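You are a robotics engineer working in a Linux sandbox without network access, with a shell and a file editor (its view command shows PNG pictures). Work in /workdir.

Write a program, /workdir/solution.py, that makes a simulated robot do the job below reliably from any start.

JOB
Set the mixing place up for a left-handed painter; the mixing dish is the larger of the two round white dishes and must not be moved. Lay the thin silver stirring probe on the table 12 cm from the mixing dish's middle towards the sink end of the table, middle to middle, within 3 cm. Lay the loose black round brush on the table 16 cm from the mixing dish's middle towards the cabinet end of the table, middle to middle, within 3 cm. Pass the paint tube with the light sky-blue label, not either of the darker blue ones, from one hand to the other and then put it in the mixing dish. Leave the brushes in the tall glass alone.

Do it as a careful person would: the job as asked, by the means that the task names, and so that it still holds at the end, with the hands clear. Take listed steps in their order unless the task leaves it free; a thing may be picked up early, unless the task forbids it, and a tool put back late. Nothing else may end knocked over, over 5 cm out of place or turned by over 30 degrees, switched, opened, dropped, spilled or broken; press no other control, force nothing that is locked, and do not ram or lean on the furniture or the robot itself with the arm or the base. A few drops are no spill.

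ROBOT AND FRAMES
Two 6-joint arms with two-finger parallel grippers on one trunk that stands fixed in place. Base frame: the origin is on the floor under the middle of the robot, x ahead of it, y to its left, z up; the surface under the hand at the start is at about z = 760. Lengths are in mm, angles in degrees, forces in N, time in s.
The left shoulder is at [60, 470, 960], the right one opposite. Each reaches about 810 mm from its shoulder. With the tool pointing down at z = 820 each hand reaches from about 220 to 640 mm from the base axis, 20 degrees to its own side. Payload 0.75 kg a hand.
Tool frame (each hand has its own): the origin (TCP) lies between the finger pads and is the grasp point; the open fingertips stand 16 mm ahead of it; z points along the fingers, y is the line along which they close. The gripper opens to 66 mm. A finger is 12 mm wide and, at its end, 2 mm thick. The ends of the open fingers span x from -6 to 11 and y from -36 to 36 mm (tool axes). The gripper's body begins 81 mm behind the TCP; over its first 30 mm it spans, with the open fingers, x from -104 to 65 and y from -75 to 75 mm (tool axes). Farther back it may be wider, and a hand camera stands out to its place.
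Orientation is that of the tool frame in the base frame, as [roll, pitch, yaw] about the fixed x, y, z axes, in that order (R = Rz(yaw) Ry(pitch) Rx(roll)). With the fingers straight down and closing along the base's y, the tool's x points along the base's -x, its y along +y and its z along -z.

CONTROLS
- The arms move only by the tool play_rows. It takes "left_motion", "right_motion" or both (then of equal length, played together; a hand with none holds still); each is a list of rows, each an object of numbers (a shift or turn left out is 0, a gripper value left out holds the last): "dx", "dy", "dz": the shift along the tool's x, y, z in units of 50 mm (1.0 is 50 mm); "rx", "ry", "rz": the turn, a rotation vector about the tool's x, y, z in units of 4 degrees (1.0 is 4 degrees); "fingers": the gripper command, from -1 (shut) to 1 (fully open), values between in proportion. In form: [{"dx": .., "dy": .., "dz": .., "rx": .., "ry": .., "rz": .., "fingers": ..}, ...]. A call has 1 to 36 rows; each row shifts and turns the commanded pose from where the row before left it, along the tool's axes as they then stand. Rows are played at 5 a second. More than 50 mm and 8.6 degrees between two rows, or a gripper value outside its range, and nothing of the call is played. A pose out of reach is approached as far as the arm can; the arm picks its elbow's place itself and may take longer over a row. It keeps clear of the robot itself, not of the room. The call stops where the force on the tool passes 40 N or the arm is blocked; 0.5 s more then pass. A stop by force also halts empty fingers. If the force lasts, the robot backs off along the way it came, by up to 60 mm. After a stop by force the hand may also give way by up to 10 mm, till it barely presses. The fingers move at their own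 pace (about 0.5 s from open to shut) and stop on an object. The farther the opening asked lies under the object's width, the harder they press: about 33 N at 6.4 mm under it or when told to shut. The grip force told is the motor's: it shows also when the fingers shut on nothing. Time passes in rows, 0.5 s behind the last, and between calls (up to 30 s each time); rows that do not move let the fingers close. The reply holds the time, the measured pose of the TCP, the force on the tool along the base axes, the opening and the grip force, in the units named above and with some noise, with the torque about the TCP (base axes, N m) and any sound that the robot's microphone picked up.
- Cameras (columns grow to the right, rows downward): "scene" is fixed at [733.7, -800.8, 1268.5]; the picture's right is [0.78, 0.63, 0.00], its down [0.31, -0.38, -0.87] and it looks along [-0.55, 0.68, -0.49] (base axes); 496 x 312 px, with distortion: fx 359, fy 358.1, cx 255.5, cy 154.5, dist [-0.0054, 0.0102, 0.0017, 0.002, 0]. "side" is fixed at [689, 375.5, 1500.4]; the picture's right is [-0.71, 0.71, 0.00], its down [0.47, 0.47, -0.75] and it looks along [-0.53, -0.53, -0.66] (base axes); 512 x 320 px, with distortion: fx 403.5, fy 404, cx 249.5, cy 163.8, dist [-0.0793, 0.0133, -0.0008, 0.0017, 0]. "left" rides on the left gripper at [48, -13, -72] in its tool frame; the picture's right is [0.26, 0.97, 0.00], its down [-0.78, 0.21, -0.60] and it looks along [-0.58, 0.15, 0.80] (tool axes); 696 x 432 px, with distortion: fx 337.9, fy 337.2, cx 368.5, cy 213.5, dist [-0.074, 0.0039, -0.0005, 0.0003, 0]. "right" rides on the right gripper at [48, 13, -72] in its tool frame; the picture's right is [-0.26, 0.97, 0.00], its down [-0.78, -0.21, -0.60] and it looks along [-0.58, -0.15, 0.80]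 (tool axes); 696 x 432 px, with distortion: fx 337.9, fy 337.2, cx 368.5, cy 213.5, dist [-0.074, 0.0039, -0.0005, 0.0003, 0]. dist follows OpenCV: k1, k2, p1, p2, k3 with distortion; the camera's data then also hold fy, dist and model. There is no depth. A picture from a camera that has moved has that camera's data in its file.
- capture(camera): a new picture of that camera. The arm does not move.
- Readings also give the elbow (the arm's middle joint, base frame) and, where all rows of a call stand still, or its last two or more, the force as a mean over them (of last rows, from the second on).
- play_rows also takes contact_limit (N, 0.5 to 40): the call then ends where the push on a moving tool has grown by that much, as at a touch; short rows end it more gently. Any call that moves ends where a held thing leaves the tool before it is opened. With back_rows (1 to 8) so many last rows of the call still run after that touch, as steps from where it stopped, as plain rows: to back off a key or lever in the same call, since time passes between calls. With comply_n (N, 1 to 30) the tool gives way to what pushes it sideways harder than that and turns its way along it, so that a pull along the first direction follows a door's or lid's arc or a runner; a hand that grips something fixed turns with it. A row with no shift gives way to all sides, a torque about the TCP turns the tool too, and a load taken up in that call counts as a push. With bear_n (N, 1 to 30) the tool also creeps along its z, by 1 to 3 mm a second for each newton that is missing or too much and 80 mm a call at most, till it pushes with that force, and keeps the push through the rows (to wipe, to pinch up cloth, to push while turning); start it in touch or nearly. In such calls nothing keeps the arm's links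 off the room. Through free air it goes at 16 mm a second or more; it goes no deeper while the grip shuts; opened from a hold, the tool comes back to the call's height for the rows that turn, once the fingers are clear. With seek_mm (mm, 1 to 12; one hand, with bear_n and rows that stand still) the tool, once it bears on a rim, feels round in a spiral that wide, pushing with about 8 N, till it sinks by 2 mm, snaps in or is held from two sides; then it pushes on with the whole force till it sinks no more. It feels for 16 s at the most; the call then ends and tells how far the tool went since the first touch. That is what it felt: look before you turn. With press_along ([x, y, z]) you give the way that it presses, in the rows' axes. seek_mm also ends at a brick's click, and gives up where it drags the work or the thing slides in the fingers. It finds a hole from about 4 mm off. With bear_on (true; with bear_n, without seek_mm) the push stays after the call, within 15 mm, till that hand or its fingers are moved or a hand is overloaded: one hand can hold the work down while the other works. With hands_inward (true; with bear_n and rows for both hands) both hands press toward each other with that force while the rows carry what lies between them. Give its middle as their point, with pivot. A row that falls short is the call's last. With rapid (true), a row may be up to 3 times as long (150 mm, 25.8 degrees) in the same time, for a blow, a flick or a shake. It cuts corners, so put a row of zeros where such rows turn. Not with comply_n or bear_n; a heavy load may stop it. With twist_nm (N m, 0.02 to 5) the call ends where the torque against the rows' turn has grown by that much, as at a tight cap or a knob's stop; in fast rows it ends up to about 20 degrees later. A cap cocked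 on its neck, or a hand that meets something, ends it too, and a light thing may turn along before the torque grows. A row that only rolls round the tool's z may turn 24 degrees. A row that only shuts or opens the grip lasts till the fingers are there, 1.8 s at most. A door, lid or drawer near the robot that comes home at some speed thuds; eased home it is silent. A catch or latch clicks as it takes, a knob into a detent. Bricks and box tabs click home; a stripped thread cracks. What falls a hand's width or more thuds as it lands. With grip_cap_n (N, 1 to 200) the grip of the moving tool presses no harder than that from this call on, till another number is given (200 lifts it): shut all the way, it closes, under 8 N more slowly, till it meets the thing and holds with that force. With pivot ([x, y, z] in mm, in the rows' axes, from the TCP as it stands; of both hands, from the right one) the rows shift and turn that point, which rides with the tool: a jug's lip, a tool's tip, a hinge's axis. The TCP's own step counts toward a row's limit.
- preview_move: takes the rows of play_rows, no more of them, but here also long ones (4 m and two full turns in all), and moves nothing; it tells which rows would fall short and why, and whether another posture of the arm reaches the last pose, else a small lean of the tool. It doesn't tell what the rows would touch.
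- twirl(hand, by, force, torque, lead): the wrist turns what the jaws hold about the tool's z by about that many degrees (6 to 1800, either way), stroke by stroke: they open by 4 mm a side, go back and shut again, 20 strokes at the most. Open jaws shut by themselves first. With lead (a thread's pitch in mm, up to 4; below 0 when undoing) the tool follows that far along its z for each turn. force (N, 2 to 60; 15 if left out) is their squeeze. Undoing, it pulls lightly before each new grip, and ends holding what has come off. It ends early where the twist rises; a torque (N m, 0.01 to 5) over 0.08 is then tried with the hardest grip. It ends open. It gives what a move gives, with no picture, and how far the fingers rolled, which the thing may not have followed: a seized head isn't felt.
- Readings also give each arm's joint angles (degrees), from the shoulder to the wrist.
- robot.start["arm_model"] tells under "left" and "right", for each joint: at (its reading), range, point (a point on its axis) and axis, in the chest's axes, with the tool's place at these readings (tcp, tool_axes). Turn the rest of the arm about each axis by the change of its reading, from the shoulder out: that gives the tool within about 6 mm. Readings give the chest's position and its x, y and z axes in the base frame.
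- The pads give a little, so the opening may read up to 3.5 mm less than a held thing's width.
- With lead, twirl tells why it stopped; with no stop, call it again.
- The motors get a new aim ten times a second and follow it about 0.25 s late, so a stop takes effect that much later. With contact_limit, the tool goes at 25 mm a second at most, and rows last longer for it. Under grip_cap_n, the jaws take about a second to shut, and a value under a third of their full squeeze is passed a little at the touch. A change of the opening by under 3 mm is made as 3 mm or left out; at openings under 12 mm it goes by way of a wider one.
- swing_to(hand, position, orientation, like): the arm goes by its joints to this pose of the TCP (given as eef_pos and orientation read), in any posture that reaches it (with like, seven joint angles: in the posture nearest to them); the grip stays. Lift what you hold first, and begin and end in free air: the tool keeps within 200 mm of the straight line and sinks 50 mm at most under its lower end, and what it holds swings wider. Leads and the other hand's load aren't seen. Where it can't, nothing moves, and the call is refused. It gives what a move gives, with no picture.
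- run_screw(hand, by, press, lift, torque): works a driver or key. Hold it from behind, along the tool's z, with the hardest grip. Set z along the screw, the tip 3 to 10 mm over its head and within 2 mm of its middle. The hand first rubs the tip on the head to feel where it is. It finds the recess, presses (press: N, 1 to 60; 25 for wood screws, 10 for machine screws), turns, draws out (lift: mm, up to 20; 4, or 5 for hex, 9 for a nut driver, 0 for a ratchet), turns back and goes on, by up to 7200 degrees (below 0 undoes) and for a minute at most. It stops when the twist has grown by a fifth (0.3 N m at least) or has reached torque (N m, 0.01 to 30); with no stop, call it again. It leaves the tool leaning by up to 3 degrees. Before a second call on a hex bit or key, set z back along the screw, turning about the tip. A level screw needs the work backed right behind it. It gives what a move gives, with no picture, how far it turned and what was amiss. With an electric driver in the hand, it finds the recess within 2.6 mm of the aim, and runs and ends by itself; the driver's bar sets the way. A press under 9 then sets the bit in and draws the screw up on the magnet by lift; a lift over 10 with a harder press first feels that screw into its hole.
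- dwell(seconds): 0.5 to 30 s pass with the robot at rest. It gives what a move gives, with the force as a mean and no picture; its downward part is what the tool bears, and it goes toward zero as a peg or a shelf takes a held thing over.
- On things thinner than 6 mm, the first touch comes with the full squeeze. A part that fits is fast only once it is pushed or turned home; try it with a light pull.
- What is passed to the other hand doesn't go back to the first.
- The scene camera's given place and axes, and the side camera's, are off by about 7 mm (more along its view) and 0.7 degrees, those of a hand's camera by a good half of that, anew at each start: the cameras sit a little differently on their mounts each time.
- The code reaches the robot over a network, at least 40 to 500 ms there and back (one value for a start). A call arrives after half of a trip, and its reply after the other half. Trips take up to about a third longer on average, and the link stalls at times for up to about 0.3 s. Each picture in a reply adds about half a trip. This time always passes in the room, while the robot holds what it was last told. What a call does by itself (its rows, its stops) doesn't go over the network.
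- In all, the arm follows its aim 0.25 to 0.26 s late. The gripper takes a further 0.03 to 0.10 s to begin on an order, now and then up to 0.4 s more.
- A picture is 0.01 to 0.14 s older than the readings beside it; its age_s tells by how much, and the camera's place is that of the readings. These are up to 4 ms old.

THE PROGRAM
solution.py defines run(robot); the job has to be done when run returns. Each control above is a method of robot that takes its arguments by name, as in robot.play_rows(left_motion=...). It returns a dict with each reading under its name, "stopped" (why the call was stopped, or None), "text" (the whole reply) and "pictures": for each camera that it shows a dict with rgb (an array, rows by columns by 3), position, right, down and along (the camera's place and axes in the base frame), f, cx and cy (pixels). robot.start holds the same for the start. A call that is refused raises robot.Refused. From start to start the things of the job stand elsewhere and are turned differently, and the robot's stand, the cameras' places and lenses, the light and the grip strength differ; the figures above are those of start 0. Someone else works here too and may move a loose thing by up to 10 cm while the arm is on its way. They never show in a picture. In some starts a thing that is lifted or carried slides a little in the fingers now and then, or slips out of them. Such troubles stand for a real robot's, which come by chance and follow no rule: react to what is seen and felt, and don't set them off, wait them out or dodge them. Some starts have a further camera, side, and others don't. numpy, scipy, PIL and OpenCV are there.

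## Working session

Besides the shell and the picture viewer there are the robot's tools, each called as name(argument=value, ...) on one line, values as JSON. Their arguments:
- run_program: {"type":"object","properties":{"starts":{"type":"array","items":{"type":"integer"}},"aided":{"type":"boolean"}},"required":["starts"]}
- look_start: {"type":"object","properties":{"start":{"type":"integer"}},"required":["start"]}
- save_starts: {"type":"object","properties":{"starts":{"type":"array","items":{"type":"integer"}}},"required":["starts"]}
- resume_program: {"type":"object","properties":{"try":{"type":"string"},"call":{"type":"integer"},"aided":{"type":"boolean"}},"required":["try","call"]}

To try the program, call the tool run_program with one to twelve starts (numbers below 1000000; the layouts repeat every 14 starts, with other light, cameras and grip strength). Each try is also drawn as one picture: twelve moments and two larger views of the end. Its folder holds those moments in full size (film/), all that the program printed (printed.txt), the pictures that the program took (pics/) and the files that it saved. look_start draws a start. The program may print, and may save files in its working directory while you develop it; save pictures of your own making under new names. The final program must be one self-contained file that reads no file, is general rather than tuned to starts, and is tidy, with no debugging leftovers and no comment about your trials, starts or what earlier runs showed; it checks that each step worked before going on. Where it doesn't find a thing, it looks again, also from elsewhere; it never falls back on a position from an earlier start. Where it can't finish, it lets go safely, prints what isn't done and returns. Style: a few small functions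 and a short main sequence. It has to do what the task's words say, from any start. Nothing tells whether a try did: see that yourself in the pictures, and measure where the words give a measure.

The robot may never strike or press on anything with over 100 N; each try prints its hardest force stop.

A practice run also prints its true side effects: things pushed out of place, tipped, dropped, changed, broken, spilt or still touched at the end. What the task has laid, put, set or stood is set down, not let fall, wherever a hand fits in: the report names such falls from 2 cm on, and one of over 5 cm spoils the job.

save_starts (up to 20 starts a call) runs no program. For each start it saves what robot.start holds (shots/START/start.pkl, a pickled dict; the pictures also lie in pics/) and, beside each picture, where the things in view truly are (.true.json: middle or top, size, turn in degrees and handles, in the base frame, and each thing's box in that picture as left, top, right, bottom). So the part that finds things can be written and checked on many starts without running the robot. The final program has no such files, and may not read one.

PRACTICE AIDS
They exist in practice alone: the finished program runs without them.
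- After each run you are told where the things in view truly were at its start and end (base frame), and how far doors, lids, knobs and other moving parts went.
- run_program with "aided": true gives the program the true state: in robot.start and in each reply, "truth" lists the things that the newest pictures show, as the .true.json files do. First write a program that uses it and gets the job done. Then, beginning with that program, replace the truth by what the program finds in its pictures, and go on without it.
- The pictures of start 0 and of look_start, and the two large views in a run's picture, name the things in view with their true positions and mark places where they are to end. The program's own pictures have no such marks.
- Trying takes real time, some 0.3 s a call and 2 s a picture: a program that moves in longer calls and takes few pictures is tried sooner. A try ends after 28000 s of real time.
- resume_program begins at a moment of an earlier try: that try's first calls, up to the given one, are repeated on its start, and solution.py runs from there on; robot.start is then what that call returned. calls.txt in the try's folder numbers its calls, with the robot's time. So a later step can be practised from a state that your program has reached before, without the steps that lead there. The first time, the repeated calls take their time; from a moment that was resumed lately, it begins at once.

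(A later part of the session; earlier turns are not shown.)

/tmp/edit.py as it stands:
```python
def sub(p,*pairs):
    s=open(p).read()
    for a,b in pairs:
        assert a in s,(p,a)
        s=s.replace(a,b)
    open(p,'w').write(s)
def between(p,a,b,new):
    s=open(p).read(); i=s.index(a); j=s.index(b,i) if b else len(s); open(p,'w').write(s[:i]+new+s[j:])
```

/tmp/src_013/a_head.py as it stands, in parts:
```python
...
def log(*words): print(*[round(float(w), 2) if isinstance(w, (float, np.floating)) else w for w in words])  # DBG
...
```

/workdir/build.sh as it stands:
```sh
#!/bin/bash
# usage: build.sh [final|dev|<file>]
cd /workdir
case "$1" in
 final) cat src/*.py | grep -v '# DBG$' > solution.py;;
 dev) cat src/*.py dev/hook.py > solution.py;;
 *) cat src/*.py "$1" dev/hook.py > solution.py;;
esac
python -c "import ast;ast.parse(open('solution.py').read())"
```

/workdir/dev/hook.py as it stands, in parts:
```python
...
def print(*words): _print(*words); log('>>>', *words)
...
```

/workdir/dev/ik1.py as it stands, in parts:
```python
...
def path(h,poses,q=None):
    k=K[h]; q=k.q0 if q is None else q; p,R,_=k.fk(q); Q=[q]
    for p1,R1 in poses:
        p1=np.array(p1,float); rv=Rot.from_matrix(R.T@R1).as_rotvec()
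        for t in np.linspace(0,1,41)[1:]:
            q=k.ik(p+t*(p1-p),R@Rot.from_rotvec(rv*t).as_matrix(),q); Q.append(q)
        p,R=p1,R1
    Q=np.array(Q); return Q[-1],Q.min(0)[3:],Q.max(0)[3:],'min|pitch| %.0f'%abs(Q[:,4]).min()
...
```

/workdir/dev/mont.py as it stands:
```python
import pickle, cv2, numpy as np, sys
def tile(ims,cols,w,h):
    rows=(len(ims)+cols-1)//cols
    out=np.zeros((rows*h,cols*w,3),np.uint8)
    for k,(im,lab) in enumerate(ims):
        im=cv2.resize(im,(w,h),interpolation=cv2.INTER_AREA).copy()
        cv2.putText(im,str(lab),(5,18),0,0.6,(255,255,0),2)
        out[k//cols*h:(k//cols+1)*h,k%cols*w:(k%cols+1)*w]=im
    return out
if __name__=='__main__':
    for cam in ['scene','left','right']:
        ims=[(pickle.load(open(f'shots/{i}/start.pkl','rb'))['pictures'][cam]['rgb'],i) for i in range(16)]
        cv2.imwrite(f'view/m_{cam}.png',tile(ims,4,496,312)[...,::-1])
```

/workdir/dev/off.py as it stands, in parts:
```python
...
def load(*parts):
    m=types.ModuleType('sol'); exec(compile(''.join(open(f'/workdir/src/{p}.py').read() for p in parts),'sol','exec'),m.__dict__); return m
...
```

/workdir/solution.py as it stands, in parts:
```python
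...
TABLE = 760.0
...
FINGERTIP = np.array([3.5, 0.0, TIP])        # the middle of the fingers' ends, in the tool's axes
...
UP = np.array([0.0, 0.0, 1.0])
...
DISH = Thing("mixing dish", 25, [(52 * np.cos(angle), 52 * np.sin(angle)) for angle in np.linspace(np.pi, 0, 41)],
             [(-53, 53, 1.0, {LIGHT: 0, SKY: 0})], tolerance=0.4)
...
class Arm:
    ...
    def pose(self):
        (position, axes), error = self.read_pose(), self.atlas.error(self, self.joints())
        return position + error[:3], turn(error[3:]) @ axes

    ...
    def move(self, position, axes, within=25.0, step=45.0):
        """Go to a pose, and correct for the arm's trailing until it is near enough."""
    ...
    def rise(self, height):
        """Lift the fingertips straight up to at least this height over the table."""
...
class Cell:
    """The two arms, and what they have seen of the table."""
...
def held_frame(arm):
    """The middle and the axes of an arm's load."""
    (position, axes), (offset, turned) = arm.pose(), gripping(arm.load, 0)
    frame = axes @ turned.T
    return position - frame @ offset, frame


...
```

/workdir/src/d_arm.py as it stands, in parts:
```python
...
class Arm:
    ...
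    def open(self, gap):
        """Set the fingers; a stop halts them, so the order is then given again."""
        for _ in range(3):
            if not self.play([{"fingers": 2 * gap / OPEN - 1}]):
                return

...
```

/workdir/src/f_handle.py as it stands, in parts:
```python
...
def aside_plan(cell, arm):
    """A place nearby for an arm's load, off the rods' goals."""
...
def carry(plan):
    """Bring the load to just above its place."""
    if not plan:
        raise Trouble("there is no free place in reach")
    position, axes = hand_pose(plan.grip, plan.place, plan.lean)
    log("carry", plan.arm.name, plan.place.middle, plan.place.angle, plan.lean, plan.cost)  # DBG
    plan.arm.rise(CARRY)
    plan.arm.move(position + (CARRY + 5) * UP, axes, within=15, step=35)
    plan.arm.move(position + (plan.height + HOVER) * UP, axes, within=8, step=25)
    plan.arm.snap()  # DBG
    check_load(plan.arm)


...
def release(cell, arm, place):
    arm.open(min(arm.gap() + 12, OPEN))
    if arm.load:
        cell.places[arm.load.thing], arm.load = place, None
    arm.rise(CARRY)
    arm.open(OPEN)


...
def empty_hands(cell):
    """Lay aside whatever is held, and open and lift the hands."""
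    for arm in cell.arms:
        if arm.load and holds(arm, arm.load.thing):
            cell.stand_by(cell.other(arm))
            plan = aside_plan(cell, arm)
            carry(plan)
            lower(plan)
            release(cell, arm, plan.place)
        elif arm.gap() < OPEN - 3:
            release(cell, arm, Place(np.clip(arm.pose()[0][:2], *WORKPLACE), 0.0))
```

View /workdir/runs/027_start412/film.png

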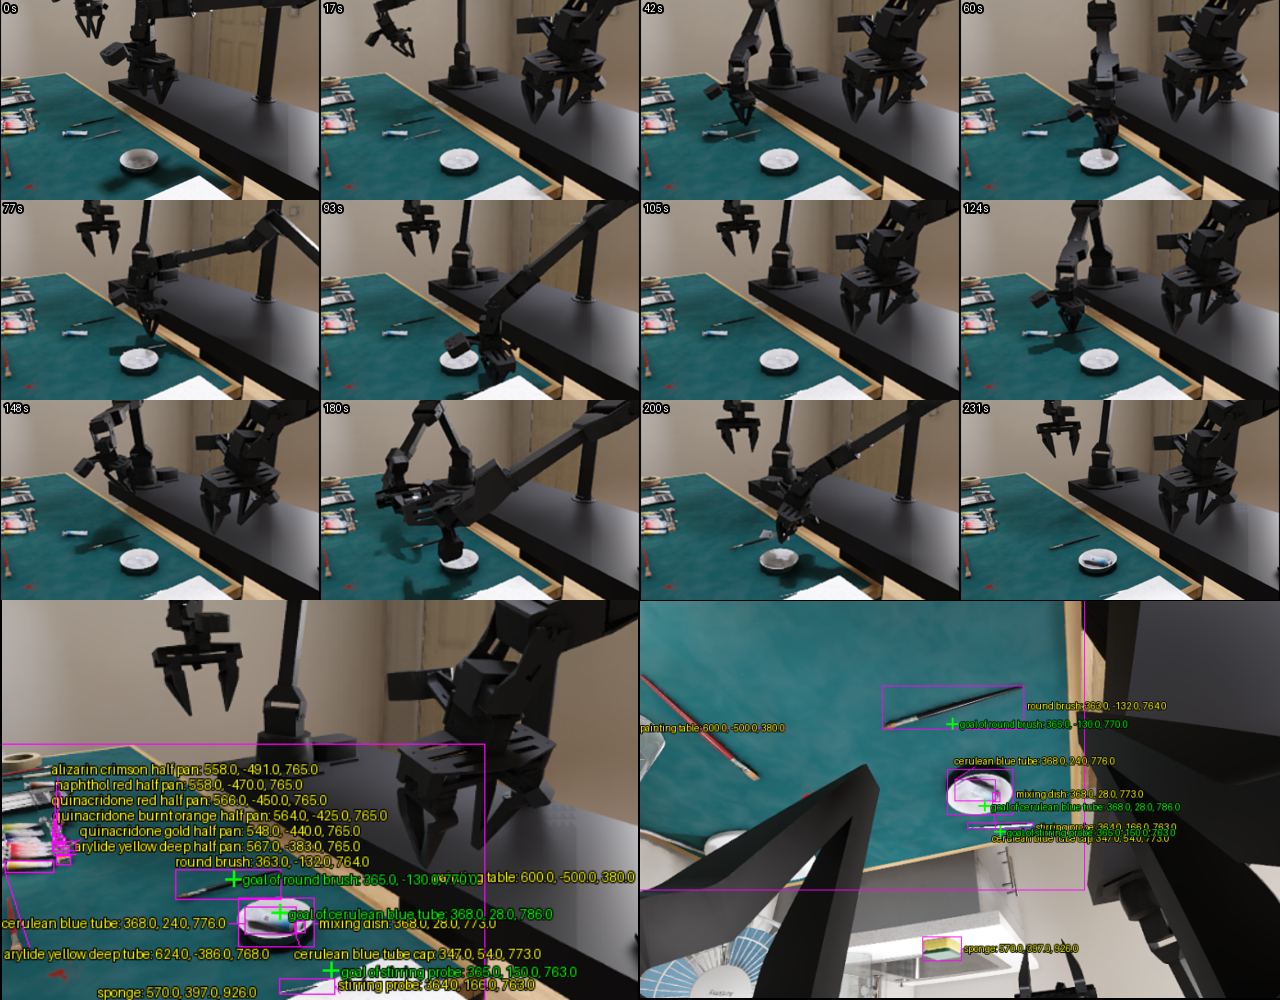

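```bash
cd /workdir; cat > /tmp/droop.py <<'EOF'
import pickle,glob,numpy as np,cv2,sys
sys.path.insert(0,'/workdir/dev')
from mont import *
crops=[]
for d in sorted(glob.glob('runs/01[1-9]*')+glob.glob('runs/02[0-3]*')):
    try: C=pickle.load(open(d+'/calls.pkl','rb'))
    except Exception: continue
    want=[]; gaps={'left':[],'right':[]}; seen=set()
    for i,c in enumerate(C):
        if len(c)<4 or c[0]!='play_rows': continue
        n,k,r,p=c
        for h in gaps:
            g=r[h+'_finger_gap']
            if 1.5<g<9: gaps[h].append(g)
            else: gaps[h]=[]
            if len(gaps[h])>2 and np.ptp(gaps[h][1:])>0.35 and i+1<len(C) and C[i+1][3]>p: want.append((p,h,r,list(gaps[h])))
    if not want: continue
    L=pickle.load(open(d+'/log.pkl','rb'))
    for p,h,r,g in want:
        name,pic=list(L[p]['pictures'].items())[0]
        if name==h: continue
        v=np.array(r[h+'_eef_pos'])-[0,0,12]-pic['position']; x,y,z=(v@pic[a] for a in('right','down','along'))
        u,w=int(pic['cx']+pic['f']*x/z),int(pic['cy']+pic['f']*y/z)
        im=np.pad(np.asarray(pic['rgb']),((200,200),(200,200),(0,0)))[w+200-65:w+200+65,u+200-100:u+200+100]
        if im.shape[:2]==(130,200): crops.append((cv2.resize(im[...,::-1],(400,260),interpolation=cv2.INTER_CUBIC),f"{d[5:]} {h[0]} {min(g)}-{max(g)}"))
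print(len(crops))
cv2.imwrite('view/droop.png',tile(crops[:20],4,400,260))
EOF
python /tmp/droop.py
```

```text
0Traceback (most recent call last):
  File "/tmp/droop.py", line 27, in <module>
    cv2.imwrite('view/droop.png',tile(crops[:20],4,400,260))
    ~~~~~~~~~~~^^^^^^^^^^^^^^^^^^^^^^^^^^^^^^^^^^^^^^^^^^^^^
cv2.error: OpenCV(4.12.0) /io/opencv/modules/imgcodecs/src/loadsave.cpp:1146: error: (-215:Assertion failed) !_img.empty() in function 'imwrite'
```

View /workdir/view/droop.png

```text
The path /workdir/view/droop.png does not exist. Please provide a valid path.
```

```bash
cd /workdir; python - <<'EOF'
import pickle,glob,numpy as np
n=0
for d in sorted(glob.glob('runs/01[3-9]*')+glob.glob('runs/02[0-3]*')):
    try: C=pickle.load(open(d+'/calls.pkl','rb'))
    except Exception: continue
    gaps={'left':[],'right':[]}
    for i,c in enumerate(C):
        if c[0]!='play_rows': continue
        for h in gaps:
            g=c[2][h+'_finger_gap']
            if 1.5<g<9: gaps[h].append(g)
            else:
                if len(gaps[h])>2:
                    n+=1
                    if np.ptp(gaps[h])>0.15: print(d,h,gaps[h],g)
                gaps[h]=[]
print(n)
L=pickle.load(open('runs/021_start309/log.pkl','rb')); print([list(l['pictures']) for l in L[:14]])
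EOF
```

```text
runs/013_start36 left [5.7, 5.7, 5.1, 5.1, 5.1, 5.1, 5.1, 5.1] 17.1
runs/013_start36 left [8.2, 8.2, 8.2, 8.2, 7.9, 8.0, 8.0, 8.0, 7.9, 7.9] 19.9
runs/013_start47 left [5.7, 5.7, 5.7, 5.0, 5.0, 5.0, 5.0, 5.0, 5.0] 17.0
runs/013_start47 right [6.5, 6.5, 6.3, 6.3, 6.3, 6.3, 6.3, 6.3] 18.5
runs/013_start63 left [5.8, 6.8, 5.8, 5.8, 5.8, 5.8, 5.8, 5.8, 5.8] 17.3
runs/014_start101 right [6.3, 6.3, 6.3, 6.3, 6.3, 6.6, 6.6, 6.6, 6.6] 18.3
runs/014_start103 right [6.8, 6.6, 6.6, 6.6, 6.6, 6.6, 6.6, 6.6, 6.6] 18.4
runs/014_start105 right [6.6, 6.6, 7.8, 6.6, 6.6, 6.6, 6.6, 6.6] 18.6
runs/014_start106 right [6.3, 6.3, 6.3, 6.7, 6.7, 6.7, 6.7, 6.7, 6.7] 18.9
runs/014_start109 left [5.7, 5.7, 5.7, 5.7, 5.7, 5.0, 5.1, 5.1] 17.1
runs/014_start109 right [6.1, 6.1, 6.1, 6.5, 6.5, 6.5, 6.5, 6.5] 18.4
runs/014_start111 right [5.0, 5.6, 5.0, 5.0, 5.0, 5.0, 5.0, 5.0, 5.0] 16.9
runs/014_start111 left [5.8, 5.8, 5.8, 5.0, 5.0, 5.0, 5.0, 5.0, 5.0] 17.2
runs/019_start203 right [5.7, 5.7, 5.5, 5.5, 5.5, 5.5, 5.5, 5.5, 5.5] 17.6
runs/019_start209 right [6.6, 6.6, 6.6, 6.6, 6.2, 6.2, 6.2, 6.2, 6.2] 17.6
runs/019_start235 left [5.7, 5.7, 5.7, 5.5, 5.5, 5.5, 5.5, 5.5, 5.5] 17.7
runs/020_start112 right [6.8, 6.8, 6.5, 6.5, 6.5, 6.5, 6.5, 6.5, 6.5] 18.2
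runs/020_start114 left [5.6, 5.9, 5.9, 5.9, 5.9, 5.9, 5.9, 5.9, 5.6] 17.7
runs/020_start115 right [6.7, 6.4, 6.4, 6.4, 6.4, 6.4, 6.4, 6.4] 18.2
runs/020_start116 right [6.2, 6.2, 6.2, 6.2, 6.5, 6.5, 6.5, 6.5] 17.7
runs/020_start117 left [5.9, 5.9, 5.1, 5.1, 5.1, 5.1, 5.1, 5.1, 5.1] 17.2
runs/020_start118 right [6.8, 6.6, 6.6, 6.6, 6.6, 6.6, 6.6, 6.6] 18.6
runs/020_start120 left [5.7, 5.7, 5.7, 6.8, 5.7, 5.7, 5.7, 5.7] 17.7
runs/020_start125 left [6.1, 5.8, 5.8, 5.8, 5.8, 5.8, 5.8, 5.8, 5.8] 18.0
runs/021_start301 left [5.7, 5.7, 5.7, 5.0, 5.0, 5.0, 5.0, 5.0, 5.0] 17.1
runs/021_start303 left [5.9, 5.9, 5.7, 5.7, 5.7, 5.7, 5.7, 5.7, 5.7, 5.4, 5.4, 5.4] 17.0
runs/021_start306 left [5.8, 5.8, 5.1, 5.1, 5.1, 5.1, 5.1, 5.1] 17.0
runs/021_start309 right [5.3, 5.3, 5.3, 5.0, 5.0, 5.0, 5.3, 5.3] 17.3
runs/021_start309 right [6.7, 6.7, 7.4, 6.7, 6.7, 6.7, 6.2, 6.2, 6.2, 6.2, 6.2, 6.2] 18.2
runs/021_start310 left [5.7, 5.7, 4.9, 4.9, 4.9, 4.9, 4.9, 4.9, 4.9] 17.1
runs/022_start312 left [5.8, 5.8, 5.2, 5.2, 5.2, 5.2, 5.2, 5.2, 5.2] 17.1
runs/022_start313 right [5.8, 5.8, 5.8, 5.0, 5.0, 5.0, 5.0, 5.0] 17.0
runs/022_start313 left [5.8, 5.8, 5.0, 5.0, 5.0, 5.0, 5.0, 5.0, 5.0, 5.0, 5.0] 17.0
runs/023_start332 right [6.6, 6.6, 6.6, 6.6, 6.6, 6.6, 6.4, 6.6] 18.3
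runs/023_start334 left [5.6, 5.6, 5.6, 4.7, 4.7, 4.7] 0.0
runs/023_start334 left [5.6, 5.6, 5.0, 5.0, 5.0, 5.0, 5.0, 5.0, 5.0] 17.1
runs/023_start339 left [5.8, 5.8, 5.8, 5.8, 5.8, 5.8, 5.6, 5.8] 17.6
runs/023_start340 right [5.8, 5.8, 5.8, 5.1, 5.1, 5.1, 5.1, 5.1] 17.0
runs/023_start340 right [6.5, 6.5, 6.5, 6.5, 6.5, 6.5, 6.1, 6.1] 18.4
245
[['scene', 'right', 'left', 'side'], ['left'], ['left'], ['left'], ['left'], ['right'], ['right'], ['right'], ['right'], ['right'], ['right'], ['right'], ['right'], ['right']]
```

```bash
cd /workdir; python - <<'EOF'
import pickle,numpy as np
d='runs/022_start313'
C=pickle.load(open(d+'/calls.pkl','rb')); L=pickle.load(open(d+'/log.pkl','rb'))
for i,c in enumerate(C[15:62],15):
    if c[0]=='play_rows' and min(c[2]['left_finger_gap'],c[2]['right_finger_gap'])<9: print(i,len(c),c[3],list(c[1]),c[2]['left_finger_gap'],c[2]['right_finger_gap'])
print([(i,list(l['pictures'])) for i,l in enumerate(L[:18])])
EOF
```

```text
20 4 12 ['right_motion'] 66.0 5.8
21 4 12 ['right_motion'] 66.0 5.8
22 4 12 ['right_motion'] 66.0 5.8
23 4 13 ['right_motion'] 66.0 5.0
24 4 13 ['right_motion'] 66.0 5.0
25 4 13 ['right_motion'] 66.0 5.0
26 4 15 ['right_motion', 'contact_limit'] 66.0 5.0
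27 4 15 ['right_motion'] 66.0 5.0
42 4 17 ['left_motion'] 5.8 65.8
43 4 17 ['left_motion'] 5.8 65.8
44 4 17 ['left_motion'] 5.0 65.8
45 4 18 ['left_motion'] 5.0 65.8
46 4 18 ['left_motion'] 5.0 65.8
47 4 18 ['left_motion'] 5.0 65.8
48 4 20 ['left_motion'] 5.0 65.8
49 4 20 ['left_motion'] 5.0 65.8
50 4 20 ['left_motion'] 5.0 65.8
51 4 20 ['left_motion', 'contact_limit'] 5.0 65.8
52 4 20 ['left_motion'] 5.0 65.8
[(0, ['scene', 'right', 'left', 'side']), (1, ['left']), (2, ['left']), (3, ['left']), (4, ['left']), (5, ['right']), (6, ['right']), (7, ['right']), (8, ['right']), (9, ['right']), (10, ['right']), (11, ['right']), (12, ['right']), (13, ['right']), (14, ['left']), (15, ['right']), (16, ['left']), (17, ['left'])]
```

```bash
cd /workdir; sed -i 's/want.append((p,h,r,list(gaps\[h\])))/want+=[(q,h,r,list(gaps[h])) for q in range(p,C[i+1][3])]/; s/tile(crops\[:20\],4,400,260)/tile(crops[:24],4,400,260)/' /tmp/droop.py; python /tmp/droop.py
```

```text
23
```

View /workdir/view/droop.png

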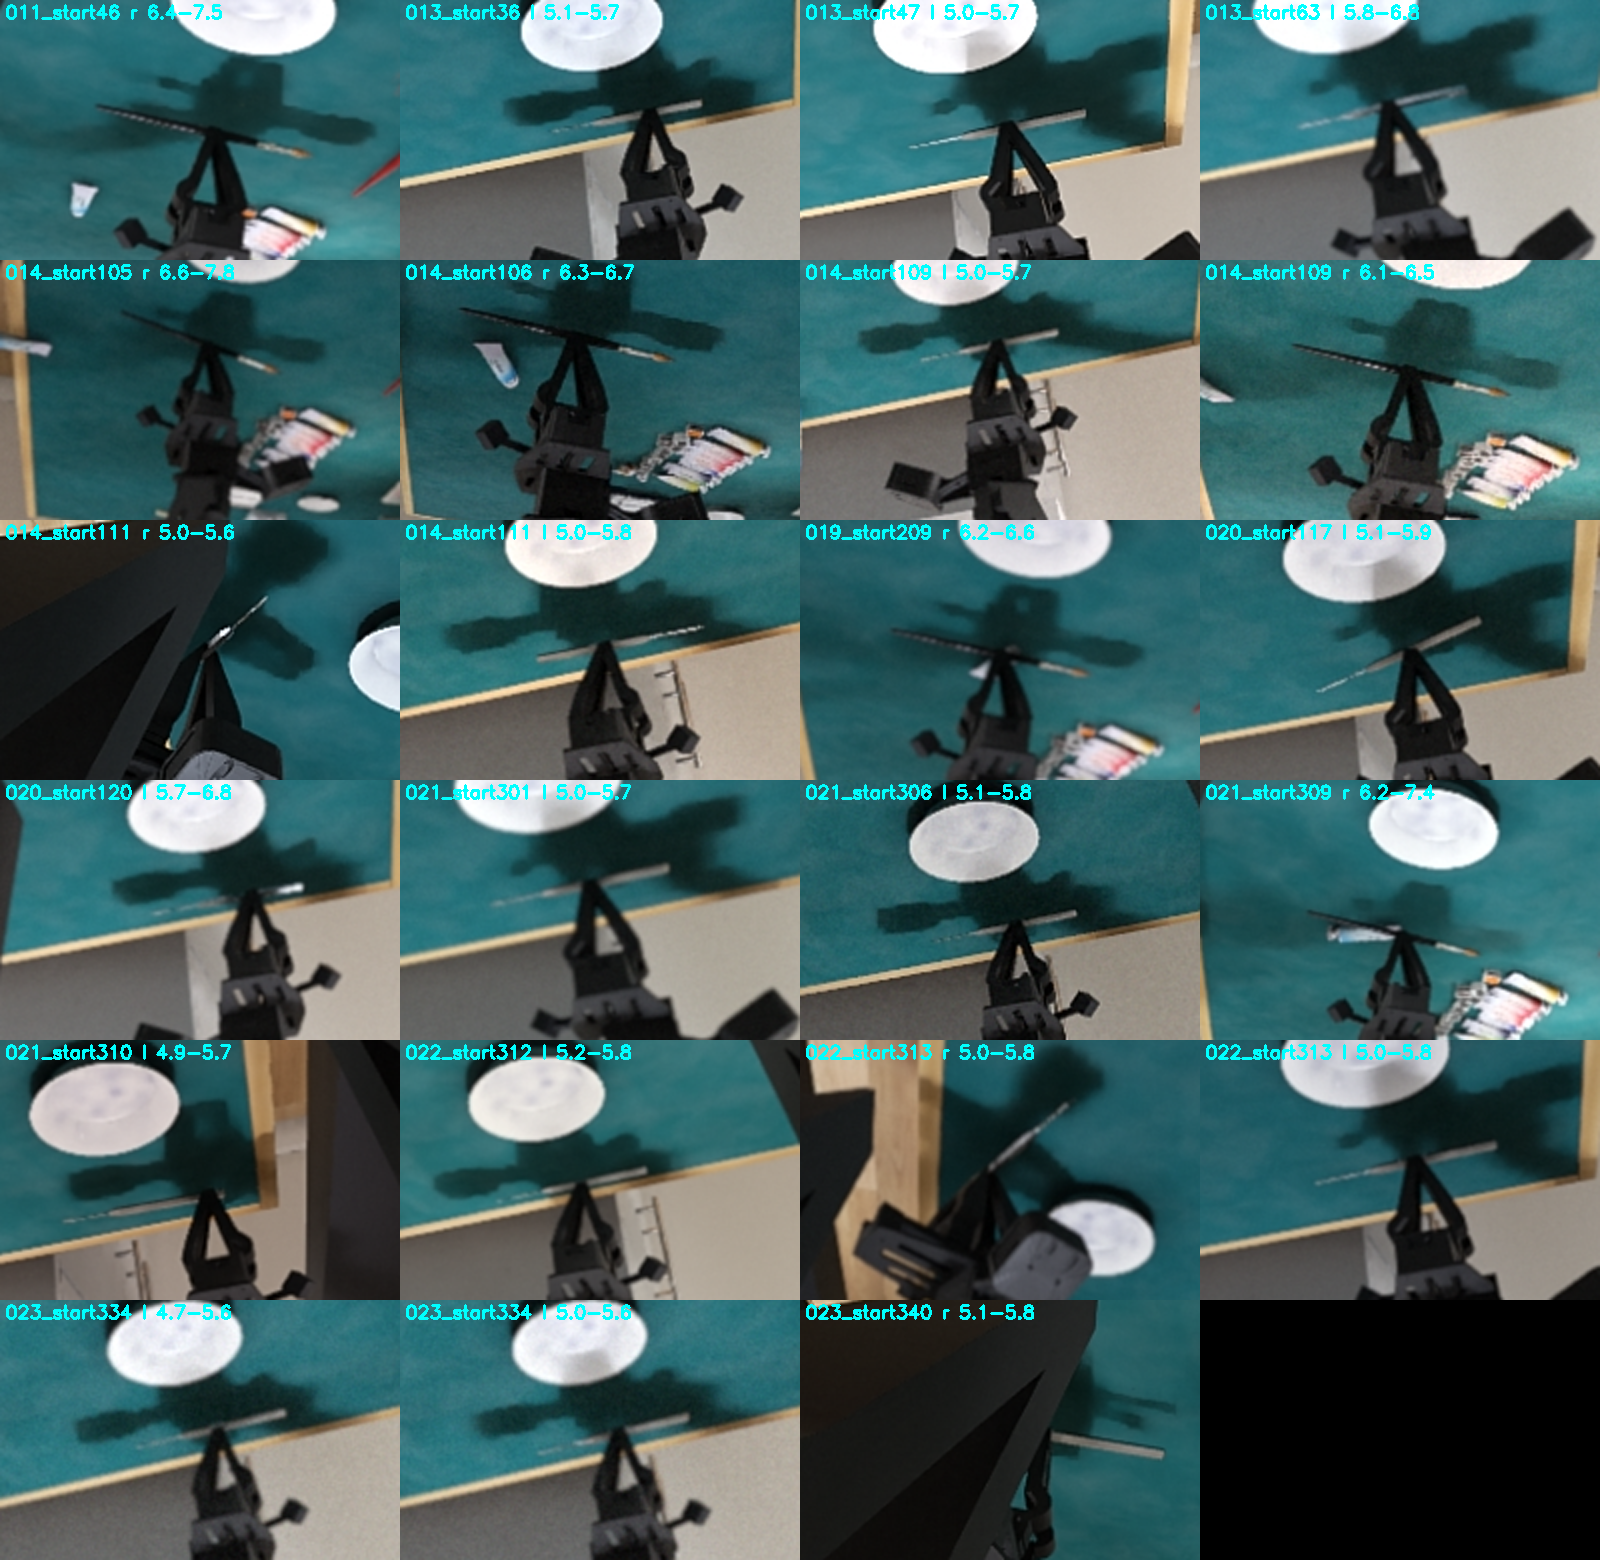

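```bash
cd /workdir; grep -n "CARRY\|HOVER\|rise(" src/*.py; grep -n "DBG" src/f_handle.py src/d_*.py | cut -c1-220
```

```text
src/d_arm.py:87:    def rise(self, height):
src/e_cell.py:44:        arm.rise(80)
src/e_cell.py:53:            arm.rise(80)
src/e_cell.py:80:                arm.rise(80)
src/f_handle.py:8:CARRY = 70.0            # height of the fingertips on the way; clears the dish even when the arm sags
src/f_handle.py:9:HOVER = 33.0
src/f_handle.py:144:    arm.rise(CARRY)
src/f_handle.py:168:    plan.arm.rise(CARRY)
src/f_handle.py:169:    plan.arm.move(position + (CARRY + 5) * UP, axes, within=15, step=35)
src/f_handle.py:170:    plan.arm.move(position + (plan.height + HOVER) * UP, axes, within=8, step=25)
src/f_handle.py:185:    arm.rise(CARRY)
src/g_job.py:89:    giver.rise(120)
src/f_handle.py:117:    log("gap", arm.name, arm.gap())  # DBG
src/f_handle.py:125:    log("pick", arm.name, thing.name, grip[1:], plan.cost)  # DBG
src/f_handle.py:130:    log("close", place.middle - plan.place.middle, place.angle - plan.place.angle, misfit, seen)  # DBG
src/f_handle.py:139:    log("gap", arm.gap(), arm.read("finger_force"))  # DBG
src/f_handle.py:145:    arm.snap()  # DBG
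src/f_handle.py:167:    log("carry", plan.arm.name, plan.place.middle, plan.place.angle, plan.lean, plan.cost)  # DBG
src/f_handle.py:171:    plan.arm.snap()  # DBG
src/d_arm.py:62:                log("stopped", self.name, self.readings["stopped"], self.pose()[0])  # DBG
src/d_arm.py:69:        if "every row is in reach" not in reply["text"]: log("preview", position, reply["text"])  # DBG
src/d_arm.py:95:            log("   lift", self.pose()[0] - position)  # DBG
src/d_arm.py:106:            log("   approach", self.name, self.pose()[0] - position, self.read("ft_force"))  # DBG
src/d_arm.py:112:            log("   eased", self.pose()[0] - position, self.read("ft_force"))  # DBG
```

```bash
cd /workdir; cat > /tmp/fix2.py <<'EOF'
import sys; sys.path.insert(0,'/tmp')
from edit import sub
sub('src/f_handle.py',
("""CARRY = 70.0            # height of the fingertips on the way; clears the dish even when the arm sags
HOVER = 33.0
""","""CLEAR = 70.0            # height of the fingertips that clears the dish even when the arm sags
CARRY = 42.0            # enough when it is reached from below, since the arm has then sagged already
HOVER = 35.0
"""),
('''    """Bring the load to just above its place."""
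''','''    """Bring the load to just above its place, keeping it low so that it cannot fall far."""
'''),
("""    plan.arm.rise(CARRY)
    plan.arm.move(position + (CARRY + 5) * UP, axes, within=15, step=35)
    plan.arm.move(position + (plan.height + HOVER) * UP, axes, within=8, step=25)
""","""    plan.arm.move(position + (plan.height + HOVER) * UP, axes, within=8, step=35)
"""),
("""        cell.places[arm.load.thing], arm.load = place, None
    arm.rise(CARRY)
""","""        cell.places[arm.load.thing], arm.load = place, None
    arm.rise(CLEAR)
"""),
("""            plan = aside_plan(cell, arm)
""","""            arm.rise(CLEAR)
            plan = aside_plan(cell, arm)
"""))
EOF
python /tmp/fix2.py; cat > dev/clearance.py <<'EOF'


# ---- dev: play carries row by row and log the clearance
_cells = []
_init = Cell.__init__
def _cell_init(self, robot): _init(self, robot); _cells.append(self)
Cell.__init__ = _cell_init
_carry = carry
def carry(plan):
    arm, cell = plan.arm, _cells[0]
    trace, play = [], arm.play
    def note():
        position, axes = arm.pose(); middle, frame = held_frame(arm); thing = arm.load.thing
        points = middle + np.linspace(-thing.half_length, thing.half_length, 41)[:, None] * frame[:, 0] - (thing.z - TABLE) * UP
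        points = np.vstack([points, position + axes @ FINGERTIP])
        over = np.linalg.norm(points[:, :2] - cell.places[DISH].middle, axis=1) < 60
        trace.append((int(np.linalg.norm(middle[:2] - plan.place.middle)), int(middle[2] - thing.z), int(points[:, 2].min() - TABLE),
                      int(points[over, 2].min() - TABLE) if over.any() else '-'))
    def slow(rows, **k):
        for r in rows:
            s = play([r], **k)
            if s: return s
            note()
    note(); arm.play = slow
    try: _carry(plan)
    finally:
        del arm.play
        log('TRACE', arm.name, plan.grip.thing.name, ' '.join(f"{a}:{b}/{c}/{d}" for a, b, c, d in trace))
EOF
./build.sh dev/clearance.py; sed -n '/^def carry/,/^def lower/p' solution.py | head -20
```

```text
def carry(plan):
    """Bring the load to just above its place, keeping it low so that it cannot fall far."""
    if not plan:
        raise Trouble("there is no free place in reach")
    position, axes = hand_pose(plan.grip, plan.place, plan.lean)
    log("carry", plan.arm.name, plan.place.middle, plan.place.angle, plan.lean, plan.cost)  # DBG
    plan.arm.move(position + (plan.height + HOVER) * UP, axes, within=8, step=35)
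    plan.arm.snap()  # DBG
    check_load(plan.arm)


def lower(plan):
def carry(plan):
    arm, cell = plan.arm, _cells[0]
    trace, play = [], arm.play
    def note():
        position, axes = arm.pose(); middle, frame = held_frame(arm); thing = arm.load.thing
        points = middle + np.linspace(-thing.half_length, thing.half_length, 41)[:, None] * frame[:, 0] - (thing.z - TABLE) * UP
        points = np.vstack([points, position + axes @ FINGERTIP])
        over = np.linalg.norm(points[:, :2] - cell.places[DISH].middle, axis=1) < 60
```

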